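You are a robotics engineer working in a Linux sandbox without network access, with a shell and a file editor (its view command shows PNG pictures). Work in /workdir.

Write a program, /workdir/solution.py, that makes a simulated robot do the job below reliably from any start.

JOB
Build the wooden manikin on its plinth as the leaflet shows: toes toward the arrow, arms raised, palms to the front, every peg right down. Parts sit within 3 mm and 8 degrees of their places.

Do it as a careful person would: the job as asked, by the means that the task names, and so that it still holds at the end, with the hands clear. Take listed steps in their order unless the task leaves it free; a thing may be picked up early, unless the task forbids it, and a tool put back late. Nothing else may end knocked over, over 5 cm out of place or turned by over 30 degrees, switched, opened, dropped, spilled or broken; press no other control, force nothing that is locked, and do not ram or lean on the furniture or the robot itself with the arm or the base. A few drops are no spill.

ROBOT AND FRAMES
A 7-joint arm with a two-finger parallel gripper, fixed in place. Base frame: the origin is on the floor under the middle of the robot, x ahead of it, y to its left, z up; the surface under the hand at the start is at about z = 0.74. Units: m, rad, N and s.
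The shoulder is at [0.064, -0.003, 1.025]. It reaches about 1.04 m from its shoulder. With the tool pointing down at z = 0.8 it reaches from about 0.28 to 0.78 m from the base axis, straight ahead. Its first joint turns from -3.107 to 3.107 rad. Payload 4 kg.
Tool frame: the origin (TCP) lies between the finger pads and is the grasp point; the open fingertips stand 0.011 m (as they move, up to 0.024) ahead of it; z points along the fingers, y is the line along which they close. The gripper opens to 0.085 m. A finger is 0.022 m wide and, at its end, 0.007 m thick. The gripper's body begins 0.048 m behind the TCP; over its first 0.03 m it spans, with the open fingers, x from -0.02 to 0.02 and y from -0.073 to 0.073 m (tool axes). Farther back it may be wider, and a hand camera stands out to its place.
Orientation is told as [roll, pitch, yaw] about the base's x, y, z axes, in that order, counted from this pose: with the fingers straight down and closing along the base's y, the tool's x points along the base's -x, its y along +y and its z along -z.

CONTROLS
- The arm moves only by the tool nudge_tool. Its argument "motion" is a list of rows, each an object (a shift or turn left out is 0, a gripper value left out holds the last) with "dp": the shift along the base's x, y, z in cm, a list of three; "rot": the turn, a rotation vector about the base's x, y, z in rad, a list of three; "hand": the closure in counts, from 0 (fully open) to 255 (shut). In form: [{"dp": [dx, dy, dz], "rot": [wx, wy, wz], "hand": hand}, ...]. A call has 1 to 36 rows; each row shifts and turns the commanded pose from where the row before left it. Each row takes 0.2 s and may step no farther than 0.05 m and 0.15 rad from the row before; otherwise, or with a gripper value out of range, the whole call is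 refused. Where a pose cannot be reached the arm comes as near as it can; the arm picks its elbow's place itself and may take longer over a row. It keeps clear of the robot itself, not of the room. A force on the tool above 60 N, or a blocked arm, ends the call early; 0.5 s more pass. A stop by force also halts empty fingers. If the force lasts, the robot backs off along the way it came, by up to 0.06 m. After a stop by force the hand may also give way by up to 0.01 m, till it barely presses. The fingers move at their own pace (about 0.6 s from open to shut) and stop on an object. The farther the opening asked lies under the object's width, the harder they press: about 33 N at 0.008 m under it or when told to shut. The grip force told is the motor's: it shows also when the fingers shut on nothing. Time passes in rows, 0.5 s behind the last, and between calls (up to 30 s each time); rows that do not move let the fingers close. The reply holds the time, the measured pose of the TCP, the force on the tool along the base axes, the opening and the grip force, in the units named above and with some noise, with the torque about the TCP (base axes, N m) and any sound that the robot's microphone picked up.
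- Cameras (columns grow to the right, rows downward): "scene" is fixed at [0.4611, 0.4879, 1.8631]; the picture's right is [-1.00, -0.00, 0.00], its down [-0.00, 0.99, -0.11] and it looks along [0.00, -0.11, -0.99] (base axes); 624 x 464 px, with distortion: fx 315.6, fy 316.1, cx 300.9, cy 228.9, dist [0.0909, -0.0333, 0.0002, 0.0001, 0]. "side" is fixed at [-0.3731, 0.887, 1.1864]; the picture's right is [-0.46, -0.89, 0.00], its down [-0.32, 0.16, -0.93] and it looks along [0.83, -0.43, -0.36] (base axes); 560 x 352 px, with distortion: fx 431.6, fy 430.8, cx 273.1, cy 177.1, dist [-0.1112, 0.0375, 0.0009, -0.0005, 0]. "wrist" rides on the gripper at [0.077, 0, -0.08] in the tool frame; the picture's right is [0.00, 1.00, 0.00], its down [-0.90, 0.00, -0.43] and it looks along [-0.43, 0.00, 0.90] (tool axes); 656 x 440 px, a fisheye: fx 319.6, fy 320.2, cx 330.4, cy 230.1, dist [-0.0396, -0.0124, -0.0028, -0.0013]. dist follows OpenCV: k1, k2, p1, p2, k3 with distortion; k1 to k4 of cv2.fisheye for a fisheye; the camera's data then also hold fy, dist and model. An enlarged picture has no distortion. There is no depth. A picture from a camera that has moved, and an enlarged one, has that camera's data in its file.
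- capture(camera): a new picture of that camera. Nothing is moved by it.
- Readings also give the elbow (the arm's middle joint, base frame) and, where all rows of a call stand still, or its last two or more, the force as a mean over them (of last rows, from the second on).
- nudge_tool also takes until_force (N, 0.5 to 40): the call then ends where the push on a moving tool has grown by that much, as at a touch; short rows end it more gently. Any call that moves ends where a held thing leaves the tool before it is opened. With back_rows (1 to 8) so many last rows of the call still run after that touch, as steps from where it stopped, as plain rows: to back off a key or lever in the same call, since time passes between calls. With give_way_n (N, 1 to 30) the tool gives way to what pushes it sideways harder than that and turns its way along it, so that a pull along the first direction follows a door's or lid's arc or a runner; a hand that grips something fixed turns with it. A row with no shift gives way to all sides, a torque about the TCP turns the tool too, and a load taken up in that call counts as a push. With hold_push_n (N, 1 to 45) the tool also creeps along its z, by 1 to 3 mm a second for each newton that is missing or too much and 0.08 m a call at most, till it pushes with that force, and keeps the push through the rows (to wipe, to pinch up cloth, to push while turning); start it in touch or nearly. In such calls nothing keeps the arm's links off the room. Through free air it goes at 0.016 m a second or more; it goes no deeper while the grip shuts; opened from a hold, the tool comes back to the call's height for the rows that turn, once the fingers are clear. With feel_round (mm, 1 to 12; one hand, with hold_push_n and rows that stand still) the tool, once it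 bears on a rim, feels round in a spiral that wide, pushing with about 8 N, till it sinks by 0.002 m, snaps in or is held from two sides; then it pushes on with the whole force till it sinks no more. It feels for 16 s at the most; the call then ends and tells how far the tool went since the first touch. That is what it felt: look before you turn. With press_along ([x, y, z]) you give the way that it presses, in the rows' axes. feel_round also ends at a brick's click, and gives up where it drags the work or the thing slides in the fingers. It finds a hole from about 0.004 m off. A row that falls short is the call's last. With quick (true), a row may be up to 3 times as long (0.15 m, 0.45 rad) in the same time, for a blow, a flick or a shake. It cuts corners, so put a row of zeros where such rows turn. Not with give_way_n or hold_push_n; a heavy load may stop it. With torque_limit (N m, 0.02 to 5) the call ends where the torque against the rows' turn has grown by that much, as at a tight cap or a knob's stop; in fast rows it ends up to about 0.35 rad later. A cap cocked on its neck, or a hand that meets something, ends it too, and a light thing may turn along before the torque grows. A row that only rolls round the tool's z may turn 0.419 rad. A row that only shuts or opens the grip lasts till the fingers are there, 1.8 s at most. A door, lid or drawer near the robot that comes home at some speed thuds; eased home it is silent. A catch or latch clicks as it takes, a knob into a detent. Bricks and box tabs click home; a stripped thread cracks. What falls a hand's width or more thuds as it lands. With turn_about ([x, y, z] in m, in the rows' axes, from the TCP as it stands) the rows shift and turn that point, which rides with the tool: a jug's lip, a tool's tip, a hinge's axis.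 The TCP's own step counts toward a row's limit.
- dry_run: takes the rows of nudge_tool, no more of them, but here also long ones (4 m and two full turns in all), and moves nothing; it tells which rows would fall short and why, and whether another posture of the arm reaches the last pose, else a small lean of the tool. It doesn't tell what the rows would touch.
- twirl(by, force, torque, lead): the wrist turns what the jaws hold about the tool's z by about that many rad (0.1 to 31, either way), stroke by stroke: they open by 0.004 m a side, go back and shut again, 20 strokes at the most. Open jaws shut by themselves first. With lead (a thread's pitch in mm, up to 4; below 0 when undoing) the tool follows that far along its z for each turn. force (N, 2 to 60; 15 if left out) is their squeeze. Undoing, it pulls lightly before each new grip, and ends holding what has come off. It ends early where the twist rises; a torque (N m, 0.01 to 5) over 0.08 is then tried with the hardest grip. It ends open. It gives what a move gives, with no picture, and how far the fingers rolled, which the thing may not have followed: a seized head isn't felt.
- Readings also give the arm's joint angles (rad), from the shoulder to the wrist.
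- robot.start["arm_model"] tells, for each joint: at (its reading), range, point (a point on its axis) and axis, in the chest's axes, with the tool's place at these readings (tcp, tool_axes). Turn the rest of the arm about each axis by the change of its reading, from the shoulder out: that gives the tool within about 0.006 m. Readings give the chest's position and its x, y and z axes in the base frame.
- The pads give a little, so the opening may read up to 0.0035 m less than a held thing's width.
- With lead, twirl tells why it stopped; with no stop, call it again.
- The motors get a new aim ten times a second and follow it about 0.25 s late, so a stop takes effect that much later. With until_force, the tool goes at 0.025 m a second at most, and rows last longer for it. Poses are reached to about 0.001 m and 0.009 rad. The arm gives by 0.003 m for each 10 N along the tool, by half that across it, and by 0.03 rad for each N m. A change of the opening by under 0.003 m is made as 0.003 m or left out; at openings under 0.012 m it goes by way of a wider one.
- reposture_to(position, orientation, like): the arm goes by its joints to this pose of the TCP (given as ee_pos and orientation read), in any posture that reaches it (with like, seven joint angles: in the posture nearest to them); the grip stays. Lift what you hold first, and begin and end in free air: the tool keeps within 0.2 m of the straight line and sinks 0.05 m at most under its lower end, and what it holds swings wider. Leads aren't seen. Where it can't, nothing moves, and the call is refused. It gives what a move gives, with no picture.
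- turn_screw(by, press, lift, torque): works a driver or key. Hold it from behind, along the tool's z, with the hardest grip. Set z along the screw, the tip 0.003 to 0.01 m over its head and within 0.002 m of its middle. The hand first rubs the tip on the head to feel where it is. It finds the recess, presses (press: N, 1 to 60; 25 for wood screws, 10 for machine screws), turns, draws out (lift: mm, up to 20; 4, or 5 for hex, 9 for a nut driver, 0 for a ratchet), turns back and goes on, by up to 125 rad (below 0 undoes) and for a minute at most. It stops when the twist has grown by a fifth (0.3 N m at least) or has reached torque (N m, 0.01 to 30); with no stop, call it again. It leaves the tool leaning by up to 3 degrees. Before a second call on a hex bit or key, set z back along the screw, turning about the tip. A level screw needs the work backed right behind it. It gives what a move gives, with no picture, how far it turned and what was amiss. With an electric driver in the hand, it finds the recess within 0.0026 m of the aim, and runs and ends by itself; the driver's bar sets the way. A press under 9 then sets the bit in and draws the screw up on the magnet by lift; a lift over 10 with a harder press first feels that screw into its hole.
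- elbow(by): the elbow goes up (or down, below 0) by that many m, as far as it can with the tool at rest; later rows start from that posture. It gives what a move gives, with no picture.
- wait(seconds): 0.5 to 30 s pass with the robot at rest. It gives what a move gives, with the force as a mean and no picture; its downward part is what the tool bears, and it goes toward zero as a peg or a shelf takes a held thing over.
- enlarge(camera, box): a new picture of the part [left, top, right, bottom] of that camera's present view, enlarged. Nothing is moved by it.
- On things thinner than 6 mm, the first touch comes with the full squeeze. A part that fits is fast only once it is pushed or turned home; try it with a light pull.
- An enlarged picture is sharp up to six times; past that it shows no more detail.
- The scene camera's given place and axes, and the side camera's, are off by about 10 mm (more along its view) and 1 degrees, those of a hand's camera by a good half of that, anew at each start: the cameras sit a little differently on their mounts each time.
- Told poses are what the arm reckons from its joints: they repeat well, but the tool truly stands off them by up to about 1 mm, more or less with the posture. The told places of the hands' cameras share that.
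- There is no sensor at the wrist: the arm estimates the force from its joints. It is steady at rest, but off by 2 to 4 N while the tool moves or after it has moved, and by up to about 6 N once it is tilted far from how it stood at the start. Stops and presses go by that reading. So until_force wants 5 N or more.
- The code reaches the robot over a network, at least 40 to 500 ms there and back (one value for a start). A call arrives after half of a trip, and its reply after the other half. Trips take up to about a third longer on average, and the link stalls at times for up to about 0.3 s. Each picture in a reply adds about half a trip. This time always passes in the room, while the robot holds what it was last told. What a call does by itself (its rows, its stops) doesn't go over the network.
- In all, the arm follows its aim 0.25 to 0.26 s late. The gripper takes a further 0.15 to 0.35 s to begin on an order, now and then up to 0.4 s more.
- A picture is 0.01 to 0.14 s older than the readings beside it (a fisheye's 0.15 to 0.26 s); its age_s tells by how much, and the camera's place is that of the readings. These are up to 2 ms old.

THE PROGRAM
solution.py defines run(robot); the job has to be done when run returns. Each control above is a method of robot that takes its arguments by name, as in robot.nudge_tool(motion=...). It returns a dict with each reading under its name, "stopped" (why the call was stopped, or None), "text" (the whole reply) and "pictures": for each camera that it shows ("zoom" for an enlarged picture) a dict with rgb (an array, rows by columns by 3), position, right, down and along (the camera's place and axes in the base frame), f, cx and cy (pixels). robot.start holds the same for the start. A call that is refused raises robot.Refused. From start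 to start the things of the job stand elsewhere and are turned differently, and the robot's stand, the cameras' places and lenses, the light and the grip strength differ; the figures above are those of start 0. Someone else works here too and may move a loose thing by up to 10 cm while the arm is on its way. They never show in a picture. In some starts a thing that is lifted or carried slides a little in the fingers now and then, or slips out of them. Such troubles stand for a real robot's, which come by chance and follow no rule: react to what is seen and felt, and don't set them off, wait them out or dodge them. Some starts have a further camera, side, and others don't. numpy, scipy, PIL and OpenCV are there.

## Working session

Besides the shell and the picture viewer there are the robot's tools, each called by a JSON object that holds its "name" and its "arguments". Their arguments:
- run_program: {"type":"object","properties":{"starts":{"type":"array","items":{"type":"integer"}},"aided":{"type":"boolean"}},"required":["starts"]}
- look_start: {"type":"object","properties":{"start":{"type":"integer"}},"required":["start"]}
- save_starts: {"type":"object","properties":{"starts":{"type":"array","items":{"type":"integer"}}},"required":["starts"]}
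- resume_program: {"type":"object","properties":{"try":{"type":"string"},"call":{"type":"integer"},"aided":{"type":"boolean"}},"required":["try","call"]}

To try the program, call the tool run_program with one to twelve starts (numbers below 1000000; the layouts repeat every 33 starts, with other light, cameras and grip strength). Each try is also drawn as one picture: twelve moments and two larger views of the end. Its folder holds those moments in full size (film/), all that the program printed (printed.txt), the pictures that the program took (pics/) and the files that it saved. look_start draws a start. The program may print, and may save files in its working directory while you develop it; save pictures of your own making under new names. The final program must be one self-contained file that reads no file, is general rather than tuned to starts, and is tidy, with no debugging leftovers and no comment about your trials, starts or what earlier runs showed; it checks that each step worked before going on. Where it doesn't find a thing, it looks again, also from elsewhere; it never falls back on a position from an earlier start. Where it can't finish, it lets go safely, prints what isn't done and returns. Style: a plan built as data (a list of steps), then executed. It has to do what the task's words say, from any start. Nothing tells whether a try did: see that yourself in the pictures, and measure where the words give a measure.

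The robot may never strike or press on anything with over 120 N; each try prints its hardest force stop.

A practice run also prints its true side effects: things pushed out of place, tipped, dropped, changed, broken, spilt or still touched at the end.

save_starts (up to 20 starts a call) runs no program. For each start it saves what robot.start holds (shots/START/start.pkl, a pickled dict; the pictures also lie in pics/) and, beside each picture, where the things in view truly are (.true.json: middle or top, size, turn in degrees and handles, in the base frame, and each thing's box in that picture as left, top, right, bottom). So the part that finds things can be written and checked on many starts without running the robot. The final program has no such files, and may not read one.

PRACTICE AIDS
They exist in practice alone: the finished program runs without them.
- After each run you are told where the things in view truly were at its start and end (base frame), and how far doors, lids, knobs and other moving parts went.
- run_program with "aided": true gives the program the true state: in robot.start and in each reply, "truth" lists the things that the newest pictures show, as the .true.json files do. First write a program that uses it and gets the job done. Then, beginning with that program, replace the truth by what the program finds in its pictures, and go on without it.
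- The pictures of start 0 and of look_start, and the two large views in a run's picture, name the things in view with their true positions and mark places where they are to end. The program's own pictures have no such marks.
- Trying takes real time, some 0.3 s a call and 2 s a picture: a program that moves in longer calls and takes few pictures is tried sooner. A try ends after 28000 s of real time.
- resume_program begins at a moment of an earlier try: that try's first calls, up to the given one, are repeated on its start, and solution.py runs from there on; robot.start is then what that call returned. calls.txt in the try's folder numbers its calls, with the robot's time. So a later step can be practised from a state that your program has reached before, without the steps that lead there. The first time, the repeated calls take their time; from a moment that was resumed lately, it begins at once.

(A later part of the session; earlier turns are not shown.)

```bash
cd /workdir; cat dev/src/35_finding.py
```

```text
# ---------------------------------------------------------------- finding things

def plane_grid(middle, half, cell, z):
    """Points on a level square or rectangle, as rows by columns; x grows along a row."""
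    xs, ys = (c + np.arange(-round(h / cell), round(h / cell) + 1) * cell for c, h in zip(middle, np.broadcast_to(half, 2)))
    return np.dstack([*np.meshgrid(xs, ys), np.full((len(ys), len(xs)), z)])


def disc(radius):
    return cv2.getStructuringElement(cv2.MORPH_ELLIPSE, (2 * radius + 1,) * 2)


def outer_rectangle(points):
    """The corners of the least rectangle around some points, seen from above; what juts out narrowly is left out."""
    points = points[:, :2].astype(np.float32)
    if len(points) < 100:
        raise Trouble('the table is not in sight')
    for side in unit(np.diff(cv2.boxPoints(cv2.minAreaRect(points))[:3], axis=0)):
        strips = (points @ side / 0.01 - (points @ side).min() / 0.01).astype(int)
        counts = np.bincount(strips)
        points = points[counts[strips] > 0.2 * np.median(counts[strips])]
    return cv2.boxPoints(cv2.minAreaRect(points)).astype(float)


def table_outline(picture):
    """The corners of the table's top, from a fixed camera's picture."""
    grid = plane_grid((0.3, 0), 1.3, 0.01, TABLE)
    at = project(picture, apply(inverse(told_pose(picture)), grid))
    bare = sample(table_map(cv2.GaussianBlur(picture['rgb'], (0, 0), 1)), at) > 0.5
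    bare = cv2.morphologyEx(bare.astype(np.uint8), cv2.MORPH_OPEN, disc(2))
    labels = ndimage.label(cv2.dilate(bare, disc(8)))[0] * bare
    return outer_rectangle(grid[labels == 1 + np.bincount(labels.ravel(), minlength=2)[1:].argmax()])


class Survey:
    """What wide pictures from several places agree on, over a grid along the table's sides."""

    CELL = 3 * MM

    def __init__(self, room, corners, views):
        across, along = sorted(corners[1:3] - corners[:2], key=np.linalg.norm)
        middle = corners.mean(0)
        self.frame = flat_pose(*middle, 0, heading(across * np.sign(across @ middle)))
        self.grid = apply(self.frame, plane_grid((0, 0), np.linalg.norm([across, along], axis=1) / 2 + 0.04, self.CELL, TABLE))
        self.room, self.views = room, views
        self.top = room.inside(self.grid) > 0

    def looks(self, points, maps, backed=False):
        """What each view's map shows at some points; nan where it tells nothing."""
        found = []
        for view, image in zip(self.views, maps):
            values = sample(np.where(view.unknown(self.room.parts()), np.nan, image), view.pixels(points), np.nan)
            told = np.linalg.norm(points - view.eye, axis=-1) < 0.75
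            if backed:
                told[told] = self.room.backed(view.eye, points[told])
            found.append(np.where(told, values, np.nan))
        return np.array(found)

    def covered(self, height=0.0, paling=0.06):
        """For each cell, 0 if a view sees the bare table through it at a height, 1 if none does, else nan."""
        return 1 - np.fmax.reduce(self.looks(self.grid + Z * height, [table_map(view.rgb, paling) for view in self.views]))

    def table(self):
        """The corners of the table's top."""
        found = cv2.morphologyEx((self.covered() < 0.5).astype(np.uint8), cv2.MORPH_OPEN, disc(4))
        return outer_rectangle(self.grid[found > 0])

    def rectangle(self, filled, size, angles, open_back=False):
        """The pose of the rectangle that is best filled and has an empty border, and how well."""
        best = (-np.inf, None)
        inner = np.round(np.array(size) / self.CELL / 2).astype(int) * 2 + 1
        stencil = np.full(inner[::-1] + 10, -1.0, np.float32)
        stencil[5:-5, 5:-5] = 1
        if open_back:
            stencil[:, -5:] = 0
        stencil = np.where(stencil > 0, 1 / (stencil > 0).sum(), stencil / (stencil < 0).sum())
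        reach = int(np.hypot(*stencil.shape) / 2) + 1
        for angle in angles:
            warp = cv2.getRotationMatrix2D((stencil.shape[1] // 2, stencil.shape[0] // 2), -angle / DEG, 1)
            warp[:, 2] += reach - np.array(stencil.shape[::-1]) // 2
            scores = cv2.filter2D(filled.astype(np.float32), -1, cv2.warpAffine(stencil, warp, (2 * reach + 1,) * 2),
                                  borderType=cv2.BORDER_CONSTANT)
            cell = np.unravel_index(scores.argmax(), scores.shape)
            if scores[cell] > best[0]:
                best = (scores[cell], flat_pose(*self.grid[cell][:2], TABLE, heading(self.frame[:3, 0]) + angle))
        return best[::-1]

    def plinth(self):
        wood = self.looks(self.grid + Z * PLINTH_HEIGHT, [wood_map(view.rgb) for view in self.views])
        filled = np.nansum(wood, 0) / np.maximum(np.isfinite(wood).sum(0), 2) * self.top
        place, score = self.rectangle(filled, np.ptp(PLINTH.corners, axis=0)[:2], np.arange(0, 180, 4) * DEG)
        if score < 0.45:
            raise Trouble('the plinth is not in sight')
        return Part(PLINTH, shifted(place, Z * PLINTH_HEIGHT))

    def leaflet(self):
        """The corners of the leaflet's stand, which is the one wide and high thing on the table."""
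        low, high = (self.covered(height, 0.03) for height in (0, 0.08))
        filled = np.nan_to_num(low, nan=0.3) * (0.3 + 0.7 * np.nan_to_num(high, nan=1)) * self.top
        found = [self.rectangle(filled * (apply(inverse(self.frame), self.grid)[..., 0] * np.cos(way) > -0.05),
                                (0.15, 0.43), way + np.arange(-30, 31, 1.5) * DEG, True) for way in (0, np.pi)]
        place, score = max(found, key=lambda f: f[1])
        log('leaflet', [round(float(f[1]), 2) for f in found], place[:2, 3], heading(place[:3, 0]) / DEG)  # dev
        return apply(place @ flat_pose(-0.075, 0, 0), LEAFLET) if score > 0.35 else None

    def under(self, solids):
        """The cells under some convex solids, given by their corners."""
        mask = np.zeros(self.top.shape, np.uint8)
        for corners in solids:
            cells = apply(inverse(self.frame), corners)[:, :2] / self.CELL + np.array(mask.shape[::-1]) // 2
            cv2.fillConvexPoly(mask, cv2.convexHull(np.round(cells).astype(np.int32)), 1)
        return mask > 0

    def trays(self):
        """The trays; where the pictures tell nothing, they stay as they were known."""
        room, trays = self.room, []
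        filled = self.covered(TRAY_HEIGHT - 2 * MM)
        filled = np.where(np.isnan(filled), self.under(tray.pieces[0] for tray in room.trays), filled) * self.top
        filled[self.under(solid for solid in (room.plinth.pieces[0], room.leaflet) if solid is not None)] = 0
        while len(trays) < len(TRAYS):
            kinds = [kind for kind in TRAYS if all(tray.kind is not kind for tray in trays)]
            found = [self.rectangle(filled, np.ptp(kind.corners, axis=0)[:2], np.arange(0, 180, 2) * DEG) for kind in kinds]
            kind, (place, score) = max(zip(kinds, found), key=lambda f: f[1][1])
            if score < 0.4:
                break
            tray = Part(kind, shifted(place, Z * (room.table - TABLE + TRAY_HEIGHT)))
            trays.append(fit(tray, self.views, room.parts(), (2,) * 6, slack((0.01, 0.01, 3), (5, 5, 0.01))))
            log('  ', kind.name, '%.2f' % score, trays[-1].middle * 1e3, (trays[-1].middle - tray.middle) * 1e3)  # dev
            filled[self.under(tray.pieces)] = 0
        return trays

    def wood(self, points=None):
        """Of some points, else of all over the table, those where unknown wood seems to be, and how sure each is."""
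        if points is None:
            points = np.vstack([self.grid[self.top] + Z * height for height in np.arange(4, 60, 6) * MM])
        wood = np.minimum(1.2 * self.looks(points, [view.wood for view in self.views], True), 1)
        agreed = np.nansum(wood, 0) / np.maximum(np.isfinite(wood).sum(0) + 0.4, 2.4)
        return points[agreed > 0.5], agreed[agreed > 0.5] ** 4

    def glare(self, spots):
        """For some places, whether all that looks like wood around them is merely burnt out, as in a patch of sun."""
        around = plane_grid((0, 0), 0.018, self.CELL, -0.01).reshape(-1, 3)
        warm = self.looks(np.array(spots)[:, None] + around, [warm_map(view.rgb) for view in self.views])
        return np.nansum(warm, (0, 2)) < 0.01 * np.isfinite(warm).sum((0, 2))


def heaps(points, shares, known, tried):
    """The middles and weights of the heaps of wood that neither a known part nor a tried place accounts for."""
    free = np.ones(len(points), bool)
    for part in known:
        free &= cKDTree(part.skin).query(points, distance_upper_bound=0.01)[0] > 0.007
    for spot in tried:
        free &= np.linalg.norm((points - spot)[:, :2], axis=1) > 0.024
    points, shares, found = points[free], shares[free], []
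    while len(points) and len(found) < 30:
        tree = cKDTree(points[:, :2])
        seeds = thinned(points[:, :2], 0.008)
        weight = [shares[near].sum() for near in tree.query_ball_point(seeds, 0.018)]
        if max(weight) < 2:
            break
        middle = seeds[np.argmax(weight)]
        for _ in range(3):
            near = tree.query_ball_point(middle, 0.025)
            middle = np.average(points[near, :2], 0, shares[near])
        found.append((np.r_[middle, TABLE + 0.024], max(weight)))
        far = np.linalg.norm(points[:, :2] - middle, axis=1) > 0.03
        points, shares = points[far], shares[far]
    return found


def likely_poses(kind, every_way):
    ups = [Z] + [up for up in kind.lies if up[2] < 0.999]
    if every_way:
        ups = [turn(Z * b) @ turn(Y * a) @ Z for a in np.arange(22, 170, 22) * DEG
               for b in np.arange(0, 2 * np.pi / kind.ways ** (2 if kind.ways == 4 else 1), 0.42 / np.sin(a))]
    for up in ups:
        span = 2 * np.pi / (kind.ways ** (4 if kind.ways == 4 else 1) if abs(up[2]) > 0.999 else 1)
        yield [(up, yaw) for yaw in np.arange(0, span, 15 * DEG)]


def identify(spot, views, room, kinds, every_way):
    """The part near a spot that best accounts for the wood in some pictures, and its support."""
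    cell, z, size, play = 1.5 * MM, TABLE + 0.02, 56, 20
    grid, known = plane_grid(spot[:2], (size + play) * cell, cell, z), room.things()
    evidence = [sample(np.where(view.unknown(room.parts()), 0, 2 * view.wood - 1).astype(np.float32), view.pixels(grid))
                for view in views]
    evidence = [np.where(room.backed(view.eye, grid), wood, np.minimum(wood, 0)) for view, wood in zip(views, evidence)]
    slants = [(spot - view.eye)[:2] / (view.eye[2] - z) / cell for view in views]

    def scores(part):
        maps = []
        for view, wood in zip(views, evidence):
            shade = np.zeros((2 * size + 1,) * 2, np.uint8)
            for piece in part.pieces:
                flat = view.eye[:2] + (piece - view.eye)[:, :2] * (z - view.eye[2]) / (piece[:, 2:] - view.eye[2])
                cv2.fillConvexPoly(shade, cv2.convexHull((((flat - spot[:2]) / cell + size) * 8).astype(np.int32)), 1, shift=3)
            x, y, w, h = cv2.boundingRect(shade)
            maps.append(cv2.matchTemplate(wood[y:y + h + 2 * play, x:x + w + 2 * play],
                                          shade[y:y + h, x:x + w].astype(np.float32), cv2.TM_CCORR)
                        if w else np.zeros((2 * play + 1,) * 2))
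        return maps

    guesses = []
    for kind in kinds:
        for family in likely_poses(kind, every_way):
            found = []
            for up, yaw in family:
                part = Part(kind, kind.resting(up, yaw, *spot[:2]))
                maps = scores(part)
                for rise in (0, 6.5 * MM, TRAY_HEIGHT):
                    total = sum(np.roll(m, -np.round(slant * rise)[::-1].astype(int), (0, 1)) for m, slant in zip(maps, slants))
                    row, column = np.unravel_index(total.argmax(), total.shape)
                    found.append((total.max(), yaw, shifted(part.pose, ((column - play) * cell, (row - play) * cell, rise))))
            first = max(found, key=lambda f: f[0])
            other = max(found, key=lambda f: f[0] - 1e6 * (abs(wrapped(f[1] - first[1])) < 1.0))
            lowest = max(found[::3], key=lambda f: f[0])
            guesses += [(f[0], Part(kind, f[2])) for f in {id(f): f for f in (first, other, lowest)}.values()]
    guesses.sort(key=lambda guess: -guess[0])
    best = (0, None, 0)
    for score, guess in guesses[:16]:
        if score < max(0.6 * guesses[0][0], 40):
            break
        part = fit(guess, views, known, WIDE[2:], slack(30, 20))
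        share = support(part, views, known)
        merit = sum(m[play, play] for m in scores(part)) * share ** 2
        if merit > best[0] and abs(part.skin[:, 2].min() - TABLE - 0.012) < 0.018:
            best = (merit, part, share)
    return best[1:]


def lodged(part, views, others):
    """A part where it hangs or leans on the figure beside its place, if some pictures show it so."""
    leans, shifts = 0.3 * np.array([0 * Z, X, -X, Y, -Y]), plane_grid((0, 0), 0.012, 0.012, 0).reshape(-1, 3)
    found = [fit(Part(part.kind, moved(part.pose, np.r_[lean, shift], part.pose[:3, 3])), views[:4], others, WIDE, slack(20, 15))
             for lean, shift in itertools.product(leans, shifts)]
    found = [(presence(seen, views, others), seen) for seen in found
             if all(np.linalg.norm(seen.middle - other.middle) > 4 * MM for other in (part, *others))]
    share, seen = max(found, key=lambda f: f[0], default=(0, None))
    log('   lodged? %.2f' % share, *(((seen.middle - part.middle) * 1e3,) if seen else ()))  # dev
    return squared(seen, views, others)[0] if share > 0.6 else None


def arrow_forward(plinth, views):
    """The plinth turned so that its arrow lies where the pictures show something white."""
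    patch = ARROW.mean(0) + (ARROW - ARROW.mean(0)) * 0.4

    def whiteness(T):
        spot, beside = (apply(T, patch + X * x) for x in (0, 0.03))
        return np.median([np.log((sample(view.rgb, view.pixels(spot))[..., 2].mean() + 10)
                                 / (sample(view.rgb, view.pixels(beside))[..., 2].mean() + 10)) for view in views])

    log('arrow', whiteness(plinth.pose), whiteness(plinth.pose @ flat_pose(0, 0, 0, np.pi)))  # dev
    return Part(PLINTH, max(plinth.pose, plinth.pose @ flat_pose(0, 0, 0, np.pi), key=whiteness))


class Finder:
    """Fills the room's picture of what stands where, and mends it when things have moved."""

    SURE = 0.6

    def __init__(self, robot, eyes, wanted):
        self.eyes, self.arm, self.room, self.wanted = eyes, eyes.arm, eyes.room, wanted
        self.corners = table_outline(robot.start['pictures']['scene'])
        self.sightings = []
        self.surveys = 0

    def missing(self):
        """How many parts of each kind there are whose places are not known."""
        return Counter(self.wanted) - Counter(part.kind for part in (*self.room.parts(), self.arm.held) if part)

    def wide_views(self):
        """Pictures from two arcs over the table, each time from somewhat other places."""
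        across = min(self.corners[1:3] - self.corners[:2], key=np.linalg.norm)
        ahead = heading(across * np.sign(across @ self.corners.mean(0)))
        ends = np.clip(ahead + np.array((0.95, -0.95)) + (0, 0.2, -0.2)[self.surveys % 3], -1.4, 1.4)
        bearings = np.linspace(*sorted(ends, key=lambda end: abs(end - heading(self.arm.tool[:3, 3]))), 9)
        stations = [(0.6, bearing, 0.05) for bearing in bearings[::2]] + [(0.46, bearing, -0.1) for bearing in bearings[-2::-2]]
        self.surveys += 1
        views, cloud = [], self.room.cloud()
        for radius, bearing, lean in stations:
            out = turn(Z * bearing) @ X
            for height in (1.17, 1.23, 1.29):
                eye = out * radius + Z * height
                tool = self.eyes.aimed(eye, eye - Z + out * lean, out)
                if self.arm.linkage.solve(tool)[1][0] > 0 and self.room.gap(tool, self.arm.shape(), cloud) > 0.02:
                    self.arm.travel(tool)
                    views.append(self.eyes.wide())
                    break
        return views

    def find_plinth(self, survey):
        """Finds the plinth, and on it how the camera sits."""
        self.room.plinth, plinth = None, survey.plinth()
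        views = self.eyes.look_around(plinth.middle, 0.23, 7, distances=(0.36, 0.2), rolls=(0, 1.5, 1.5, 0, -1.5, -1.5, 0))
        errors = calibrate([(plinth, views)], self.arm.errors, np.repeat((20, 14, 9, 6, 3, 2, 2, 1.5, 1, 0.6), 2))
        keep('plinth', (plinth.pose, views))  # dev
        log('plinth', plinth.pose[:3, 3] * 1e3, 'support %.2f' % support(plinth, views), errors * 1e3)  # dev
        if support(plinth, views) < 0.35:
            raise Trouble('the plinth is not where it seemed to be')
        self.arm.errors = errors
        self.room.plinth = arrow_forward(plinth, views)
        self.room.table = plinth.pose[2, 3] - PLINTH_HEIGHT
        self.sightings = [(self.room.plinth, views)]

    def map_table(self, views):
        """Finds the table's edges and the leaflet."""
        for view in views:
            view.correct(self.arm.errors)
        self.room.edges = ConvexHull(Survey(self.room, self.corners, views).table()).equations
        survey = Survey(self.room, self.corners, views)
        self.room.leaflet = survey.leaflet()
        self.room.unknown_height = 0.09
        return survey

    def examine(self, spot):
        """Looks closely at a place, and notes the missing part that is there, if one is."""
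        views = self.eyes.look_around(spot, 0.14, 3)
        for again in (False, True):
            part, share = identify(spot, views, self.room, self.missing(), False)
            if part and share < 0.72:
                part, share = max((part, share), identify(part.middle, views, self.room, self.missing(), True), key=lambda f: f[1])
            if part and 0.25 < share < self.SURE:
                part, share = polished(part, views, self.room.things())
            if part and 0.3 < share < self.SURE:
                share = max(share, lenient_support(part, views, self.room.things()) - 0.12)
            log('   spot', spot[:2] * 1e3, *((part.kind.name, part.middle * 1e3, '%.2f' % share) if part else ()))  # dev
            if not part or share < 0.3 or (share > self.SURE and np.linalg.norm((part.middle - spot)[:2]) < 0.03) or again:
                break
            spot = part.middle
            views += self.eyes.look_around(spot, 0.14, 2, views)
        if not part or share < (self.SURE if len(views) <= 3 else 0.5):
            keep('miss', (spot, views))  # dev
            return None
        others = self.room.things()
        for _ in range(3):
            part, lead = squared(fit(part, views, others, FINE), views, others)
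            if lead > 3.5:
                break
            views += self.eyes.look_around(part.pose[:3, 3], 0.09, 2, views, 0.95, (0.2,))
        log('        lead %.1f' % lead, 'tilt %.0f' % (np.arccos(part.pose[2, 2]) / DEG))  # dev
        self.room.loose.append(part)
        if self.sightings:
            self.sightings.append((part, views))
            self.arm.errors = calibrate(self.sightings, self.arm.errors, (2, 1.5, 1, 0.6))
        return part

    def search(self, survey, near=None, in_glare=True):
        """Finds the trays in a survey, and looks at its heaps of wood until no part is missing.

        It begins near a place, else near the hand; the heaps that may be mere glare come last, if at all.
        """
        self.room.trays = survey.trays()
        for view in survey.views:
            self.room.mark_wood(view)
        points, tried = None, []
        while self.missing() and len(tried) < 10:
            points, shares = survey.wood(points)
            found = heaps(points, shares, self.room.parts(), tried)
            if not found:
                break
            plinth = PLINTH.faces[0] @ inverse(shifted(self.room.plinth.pose, Z * 0.014))
            spots, weights = map(np.array, zip(*found))
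            doubts = 12 / weights + 0.3 * (beyond(plinth, spots) < 5 * MM) + 2 * survey.glare(spots)
            if doubts.min() > 2 and not in_glare:
                break
            spot = spots[np.argmin(np.linalg.norm(spots - (self.arm.tool[:3, 3] if near is None else near), axis=1) + doubts)]
            log('  heap', *[(int(w), round(d, 1)) for s, w, d in zip(spots, weights, doubts.tolist()) if (s == spot).all()])  # dev
            if not self.examine(spot):
                tried.append(spot)

    def explore(self):
        """Finds the table, the plinth, the trays and all parts."""
        for _ in range(3):
            try:
                views = self.wide_views()
                keep('wide', (self.corners, views))  # dev
                if not self.room.plinth:
                    self.find_plinth(self.map_table(views))
                self.search(self.map_table(views))
            except Trouble as trouble:
                print('While looking around,', trouble)
                log('explore trouble', trouble)  # dev
            if not self.missing():
                break
        if not self.room.plinth:
            raise Trouble('the plinth was not found')
        self.arm.errors = calibrate(self.sightings, self.arm.errors, (1.5, 1, 0.6, 0.6, 0.5))
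        self.room.table = self.room.plinth.pose[2, 3] - PLINTH_HEIGHT
        keep('sight', self.sightings)  # dev
        self.sightings = None
        self.room.unknown_height = 0.0

    def find_again(self, kind, place):
        """Looks for a missing part: first under a place and around it, then over the whole table."""
        near, count = np.r_[place[:2], TABLE + 0.024], self.missing()[kind]
        if count:
            self.examine(near)
        for k in range(4):
            if self.missing()[kind] < max(count, 1):
                return
            views = self.wide_views() if k % 2 else self.eyes.look_around(near, None, 4 + k, distances=(0.31,))
            keep('again', (self.corners, views))  # dev
            self.search(Survey(self.room, self.corners, views), near, k % 2)

    def follow_plinth(self):
        """Tells whether the plinth has been moved; if so, the figure has gone with it."""
        room, before = self.room, self.room.plinth
        level = slack((0.2, 0.2, 5), (10, 10, 0.2))
        views = self.eyes.look_around(before.middle, 0.23, 2, distances=(0.3,))
        seen = fit(before, views, room.things(before), (2, 2, 2, 1.5, 1, 0.6), level)
        log('   plinth', (seen.middle - before.middle) * 1e3, '%.2f' % support(seen, views, room.things(before)))  # dev
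        if support(seen, views, room.things(before)) < 0.35:
            room.unknown_height = max(part.skin[:, 2].max() for part in (before, *room.built.values())) - room.table
            try:
                room.plinth = None
                seen = Survey(room, self.corners, self.wide_views()).plinth()
                views = self.eyes.look_around(seen.middle, 0.26, 3, distances=(max(0.3, room.unknown_height + 0.17),))
                seen = fit(Part(PLINTH, shifted(seen.pose, Z * (room.table - TABLE))), views, (), WIDE, level)
            finally:
                room.plinth, room.unknown_height = before, 0.0
            if support(seen, views) < 0.3:
                raise Trouble('the plinth is not to be found')
            seen = arrow_forward(seen, views)
        spin, shift = difference(seen.pose, before.pose)
        if np.linalg.norm(shift[:2]) < 2.5 * MM and abs(spin[2]) < 2 * DEG:
            return False
        for part in (*room.built.values(), before):
            part.pose = moved(part.pose, np.r_[0, 0, spin[2], shift[:2], 0], before.pose[:3, 3])
        return True
```

```bash
cd /workdir; cat dev/src/40_plan.py
```

```text
# ---------------------------------------------------------------- choosing grips

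STANDOFF, LIFT = 0.05, 0.045      # how far the empty hand goes straight along its fingers, and a part straight up
OPEN_BY = 6.5 * MM                # how much wider than a part the fingers open


def backed_off(tools, distance=STANDOFF):
    return tools @ flat_pose(0, 0, -distance)


def raised(tools, height=LIFT):
    return flat_pose(0, 0, height) @ tools


def hanging(point):
    """The tool pointing down at a point, with its camera on the side away from the robot."""
    return pose(turn(Z * (heading(point) + np.pi)) @ DOWN, point)


def pointing(point, tilts):
    """Poses of the tool, from all sides and at some tilts, that have its shut fingertips at a point."""
    return backed_off(np.array([pose(turn(Z * side) @ turn(Y * tilt) @ turn(Z * roll) @ DOWN, point) for tilt, side, roll
                                in itertools.product(tilts, *[np.arange(8) * np.pi / 4] * 2)]), fingertip(0.0))


@lru_cache(maxsize=None)
def grip_table(kind):
    """All grips on a kind of part: the tool's poses in the part's frame, the widths and the costs."""
    poses, widths, costs = [], [], []
    for point, line, cost in kind.grips:
        along = np.arange(-0.07, 0.07, 0.0001)
        inside = along[np.min([beyond(planes, point + np.outer(along, line)) for planes in kind.faces], 0) < 0]
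        middle, width = point + line * (inside[0] + inside[-1]) / 2, inside[-1] - inside[0]
        down = unit(np.cross(line, np.cross(line, Z if abs(line[2]) < 0.9 else Y)))
        for y, angle in itertools.product((line, -line), np.arange(24) * np.pi / 12):
            z = turn(line * angle) @ down
            R = np.c_[np.cross(y, z), y, z]
            for bite, aside in (*itertools.product((4, 7, 12), (-6.5, 0, 6.5)), (3, -8), (3, 8)):
                poses.append(pose(R, middle - R @ (aside * MM, 0, fingertip(width) - bite * MM)))
                widths.append(width)
                costs.append(cost + {3: 0.9, 4: 0.45, 7: 0.12, 12: 0}[bite] + 0.3 * (aside != 0))
    return np.array(poses), np.array(widths), np.array(costs)


@lru_cache(maxsize=None)
def grip_fits(kind, k):
    """Whether the fingers meet the part where the grip means them to, and nowhere else."""
    poses, widths, _ = grip_table(kind)
    return Shape(widths[k] + 1.6 * MM).gap(apply(inverse(poses[k]), kind.skin)) > 0


class Site:
    """A pose of a part, with what each grip costs there: for taking the part, or for leaving it."""

    def __init__(self, room, kind, T, cloud, final=False, leeway=0.0):
        self.room, self.kind, self.pose, self.cloud, self.final = room, kind, T, cloud, final
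        self.leeway = leeway                            # how much closer to things the fingers may come than in a plan
        self.risk = 3.0 if T[2, 2] > 0.99 else 2.0      # the cost of putting the part down here; on its peg it may topple
        self.surcharges = {}

    @cached_property
    def costs(self):
        grips, widths, _ = grip_table(self.kind)
        return self.rough_costs(self.pose @ grips, widths, self.leeway)

    def rough_costs(self, tools, widths, leeway):
        """Costs from reach, tilt and the table alone; inf where a grip is out of the question."""
        tilt = np.arccos(np.clip(-tools[:, 2, 2], -1, 1))
        costs = np.where(tilt < 78 * DEG + 150 * leeway, 0.5 * (tilt / (60 * DEG)) ** 2, np.inf)
        floor = min(self.room.table, apply(self.pose, self.kind.corners)[:, 2].min())
        for width in np.unique(widths.round(3)):
            those = np.flatnonzero((widths.round(3) == width) & np.isfinite(costs))
            height = np.minimum(Shape(width).lowest(tools[those]), Shape(min(width + OPEN_BY, FULL_OPENING)).lowest(tools[those]))
            costs[those] += self.nearness(height - floor + leeway + 0.6 * MM)
        those = np.flatnonzero(np.isfinite(costs))
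        if len(those):
            margin = np.min([self.room.linkage.solve(T)[1] for T in (tools[those], backed_off(tools[those]), raised(tools[those]))], 0)
            costs[those] += np.where(margin > 0.02 - 30 * leeway, 1.5 * np.maximum(0.3 - margin, 0), np.inf)
        if self.final:
            sight = unit(tools[:, :3] @ (0.077, 0, -0.08, 1) - self.pose[:3, 3])
            slant = np.arccos(sight[:, 2]) / DEG
            costs += np.maximum(slant - 35, 0) / 30 + np.maximum(14 - slant, 0) / 60
            if not self.kind.sockets:   # only its peg shows how it lies in the fingers
                costs += np.maximum(33 - slant, 0) / 12
        return costs

    @staticmethod
    def nearness(gap):
        return np.where(gap > 1.2 * MM, 0.7 * np.clip(1 - gap / (5 * MM), 0, 1), np.inf)

    def surcharge(self, tool, width, leeway):
        """What the nearness of other things adds to a grip's cost."""
        shut, wide = Shape(width), Shape(min(width + OPEN_BY, FULL_OPENING))
        gap = np.inf
        for T, shape in ((tool, wide), (raised(tool, 0.02), shut), (raised(tool), shut),
                         (backed_off(tool, 0.022), wide), (backed_off(tool), wide)):
            gap = min(gap, shape.gap(apply(inverse(T), self.cloud)) + leeway, self.room.forearm_gap(T, self.cloud))
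            if gap < 1.2 * MM:
                break
        return float(self.nearness(gap))

    def extra(self, k):
        if k not in self.surcharges:
            grips, widths, _ = grip_table(self.kind)
            self.surcharges[k] = self.surcharge(self.pose @ grips[k], widths[k], self.leeway) if grip_fits(self.kind, k) else np.inf
        return self.surcharges[k]

    def cost_as_held(self, held, width):
        """What it costs to leave a part here as it lies in the fingers; this may come closer to things than a plan."""
        tool = self.pose @ inverse(held.pose)
        cost = self.rough_costs(tool[None], np.array([width]), 1 * MM)[0]
        return cost + self.surcharge(tool, width, 1 * MM) if cost < np.inf else cost


@dataclass
class Move:
    cost: float
    grip: np.ndarray      # the tool's pose in the part's frame
    width: float
    target: Site


class Planner:
    def __init__(self, room):
        self.room = room

    def goal_sites(self, kind, goal, without=None):
        cloud = self.room.cloud(apply(goal, kind.middle), without)
        return [Site(self.room, kind, goal @ T, cloud, True) for T in kind.turns]

    def best_move(self, source, targets, onward, limit=np.inf):
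        """The cheapest way to carry a part from a site to one of some others, each with a cost to go on from it."""
        grips, widths, own = grip_table(source.kind)
        usable = np.flatnonzero(own + source.costs < limit)
        costs = np.array([target.costs[usable] + more for target, more in zip(targets, onward)]) + (own + source.costs)[usable]
        best, open_ways = None, np.argwhere(costs < limit)
        for j, i in open_ways[np.argsort(costs[costs < limit])]:
            cost, k = costs[j, i], usable[i]
            if cost >= limit:
                break
            if cost + source.extra(k) < limit and cost + source.extra(k) + targets[j].extra(k) < limit:
                best = Move(cost + source.extra(k) + targets[j].extra(k), grips[k], widths[k], targets[j])
                limit = best.cost - 0.05
        return best

    def free_places(self, near, without=None, count=2):
        """Places on the table with room around them, in easy reach."""
        grid = plane_grid((0.3, 0), 0.7, 0.015, TABLE).reshape(-1, 3)
        radius = np.linalg.norm(grid[:, :2], axis=1)
        grid = grid[(radius > 0.36) & (radius < 0.74) & (grid[:, 0] > 0.15) & (self.room.inside(grid) > 0.07)]
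        room_around = cKDTree(self.room.cloud(without=without)[:, :2]).query(grid[:, :2])[0]
        merit = (np.minimum(room_around, 0.1) - 0.05 * np.linalg.norm(grid - near, axis=1)
                 - 0.15 * np.abs(np.linalg.norm(grid[:, :2], axis=1) - 0.55)
                 - 0.4 * np.maximum(0.22 - np.linalg.norm(grid - self.room.plinth.middle, axis=1), 0)
                 - (room_around < 0.05))
        places = []
        for _ in range(count):
            places.append(grid[merit.argmax()])
            merit -= np.linalg.norm(grid - places[-1], axis=1) < 0.15
        return places

    def sites(self, kind, ups, place, without=None):
        """The poses of a part on the table at a place, with each of some directions of its own pointing up."""
        cloud = self.room.cloud(place, without)
        return [Site(self.room, kind, raised(kind.resting(up, yaw, *place[:2]), self.room.table - TABLE), cloud)
                for up in ups for yaw in np.arange(8) * np.pi / 4]

    def next_move(self, part, goal):
        """The next thing to do with a loose part: into its place if that goes well, else to a better rest."""
        kind, up = part.kind, part.pose[2, :3]
        source = Site(self.room, kind, part.pose, self.room.cloud(part.middle, part), leeway=0.5 * MM)
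        goals = self.goal_sites(kind, goal, part)
        best = self.best_move(source, goals, np.zeros(len(goals)))
        if best and best.cost < 3.2 or not self.best_move(source, [source], [0]):
            return best
        steady = kind.steady[np.argmax(kind.steady @ up)]
        up = up if steady @ up > np.cos(8 * DEG) else steady
        ups = [up, *(rest for rest in kind.rests if rest @ up < np.cos(8 * DEG))]
        places = self.free_places(part.middle, part)
        for place in places:
            rests = self.sites(kind, ups, place, part)
            targets, onward = goals, np.zeros(len(goals))
            for _ in range(4):
                moves = [self.best_move(rest, targets, onward) for rest in rests]
                targets = goals + rests
                onward = np.r_[np.zeros(len(goals)),
                               [move.cost + rest.risk if move else np.inf for rest, move in zip(rests, moves)]]
                best = self.best_move(source, targets, onward, best.cost if best else np.inf) or best
                if best:
                    return best
        return self.tumble(source, self.sites(kind, thinned(unit(self.room.chance.normal(size=(99, 3))), 0.8), places[0], part))

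    def tumble(self, source, sites):
        """A last resort: the part is turned as nearly upright as a grip allows, and then left to settle as it may."""
        return self.best_move(source, sites, [15 - 4 * site.pose[2, 2] for site in sites])

    def rest_for(self, held, width, near):
        """Where and how to put down a part as it lies in the fingers."""
        places = self.free_places(near)
        rests = [rest for place in places for rest in self.sites(held.kind, held.kind.rests, place)]
        costs = [rest.cost_as_held(held, width) + rest.risk for rest in rests]
        if min(costs) < np.inf:
            return rests[np.argmin(costs)]
        tool = hanging(places[0])
        tool = raised(tool, self.room.table - Shape(min(width + OPEN_BY, FULL_OPENING), held).lowest(tool))
        return Site(self.room, held.kind, tool @ held.pose, rests[0].cloud)

    def pressing_pose(self, part):
        """The pose in which the shut fingertips rest on a built part, right above its peg."""
        top = part.kind.corners[np.hypot(*part.kind.corners[:, :2].T) < 0.01, 2].max()
        cloud, shape = self.room.cloud(part.middle, part), Shape(0.0)
        tools = pointing(apply(part.pose, Z * top), (0, 0.25))
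        merits = [min(self.room.gap(raised(tool, -4 * MM), shape, cloud), 0.015, margin / 20) - 0.1 * tool[2, 2]
                  for tool, margin in zip(tools, self.room.linkage.solve(tools)[1])]
        return tools[np.argmax(merits)]

    def shifts_out(self, part, cloud):
        """The ways along which a part can be shoved without meeting anything; those that end in the open come first."""
        own, found = apply(part.pose, part.kind.sparse_skin), []
        around = cKDTree(cloud[cloud[:, 2] > own[:, 2].min() + 3 * MM])
        for angle, length in itertools.product(np.arange(16) * np.pi / 8, (0.025, 0.055)):
            shift = turn(Z * angle) @ X * length
            gaps, end = around.query(own + np.linspace(0, shift, 9)[:, None])[0].min(1), part.middle + shift
            if gaps.min() > min(gaps[0] - 0.5 * MM, 5 * MM) and self.room.inside(end) > min(self.room.inside(part.middle), 0.08):
                found.append((min(gaps[-1], 0.03) + 0.4 * min(np.linalg.norm(end - self.room.plinth.middle), 0.2)
                              - 0.6 * abs(np.linalg.norm(end[:2]) - 0.55) + self.room.chance.uniform(0, 0.008), shift))
        return [shift for _, shift in sorted(found, key=lambda f: -f[0])]

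    def stroke(self, part):
        """Where the shut fingertips begin and end a stroke that shoves a part out of a tight place, and its shift."""
        room, shape, own = self.room, Shape(0.0), part.skin
        cloud = room.cloud(part.middle, part)
        tools = pointing(part.middle, (0.1, 0.4, 0.7, 0.95, 1.15))
        tools[:, 2, 3] += max(own[:, 2].min(), room.table) + 2.5 * MM - shape.lowest(tools)
        both = np.vstack([cloud, own])
        for shift in self.shifts_out(part, cloud):
            way = unit(shift)
            behind = ((part.middle - own) @ way).max()
            for play in (0.015, 0.028):
                starts, ends = (pose(p=offset - way * behind) @ tools for offset in (-way * play, shift - way * 0.01))
                margins = np.min([room.linkage.solve(T)[1] for T in (starts, ends, backed_off(starts), backed_off(ends))], 0)
                for start, end in zip(starts[margins > 0.03], ends[margins > 0.03]):
                    if (all(room.gap(backed_off(start, back), shape, both) > 1.5 * MM for back in (0, 0.02, STANDOFF))
                            and all(room.gap(T, shape, cloud) > 1.5 * MM
                                    for T in (backed_off(end), *line_between(start, end, 0.012)[::-1]))):
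                        return start, end, shift
        raise Trouble(f'the fingers cannot get at the {part.kind.name}')
```

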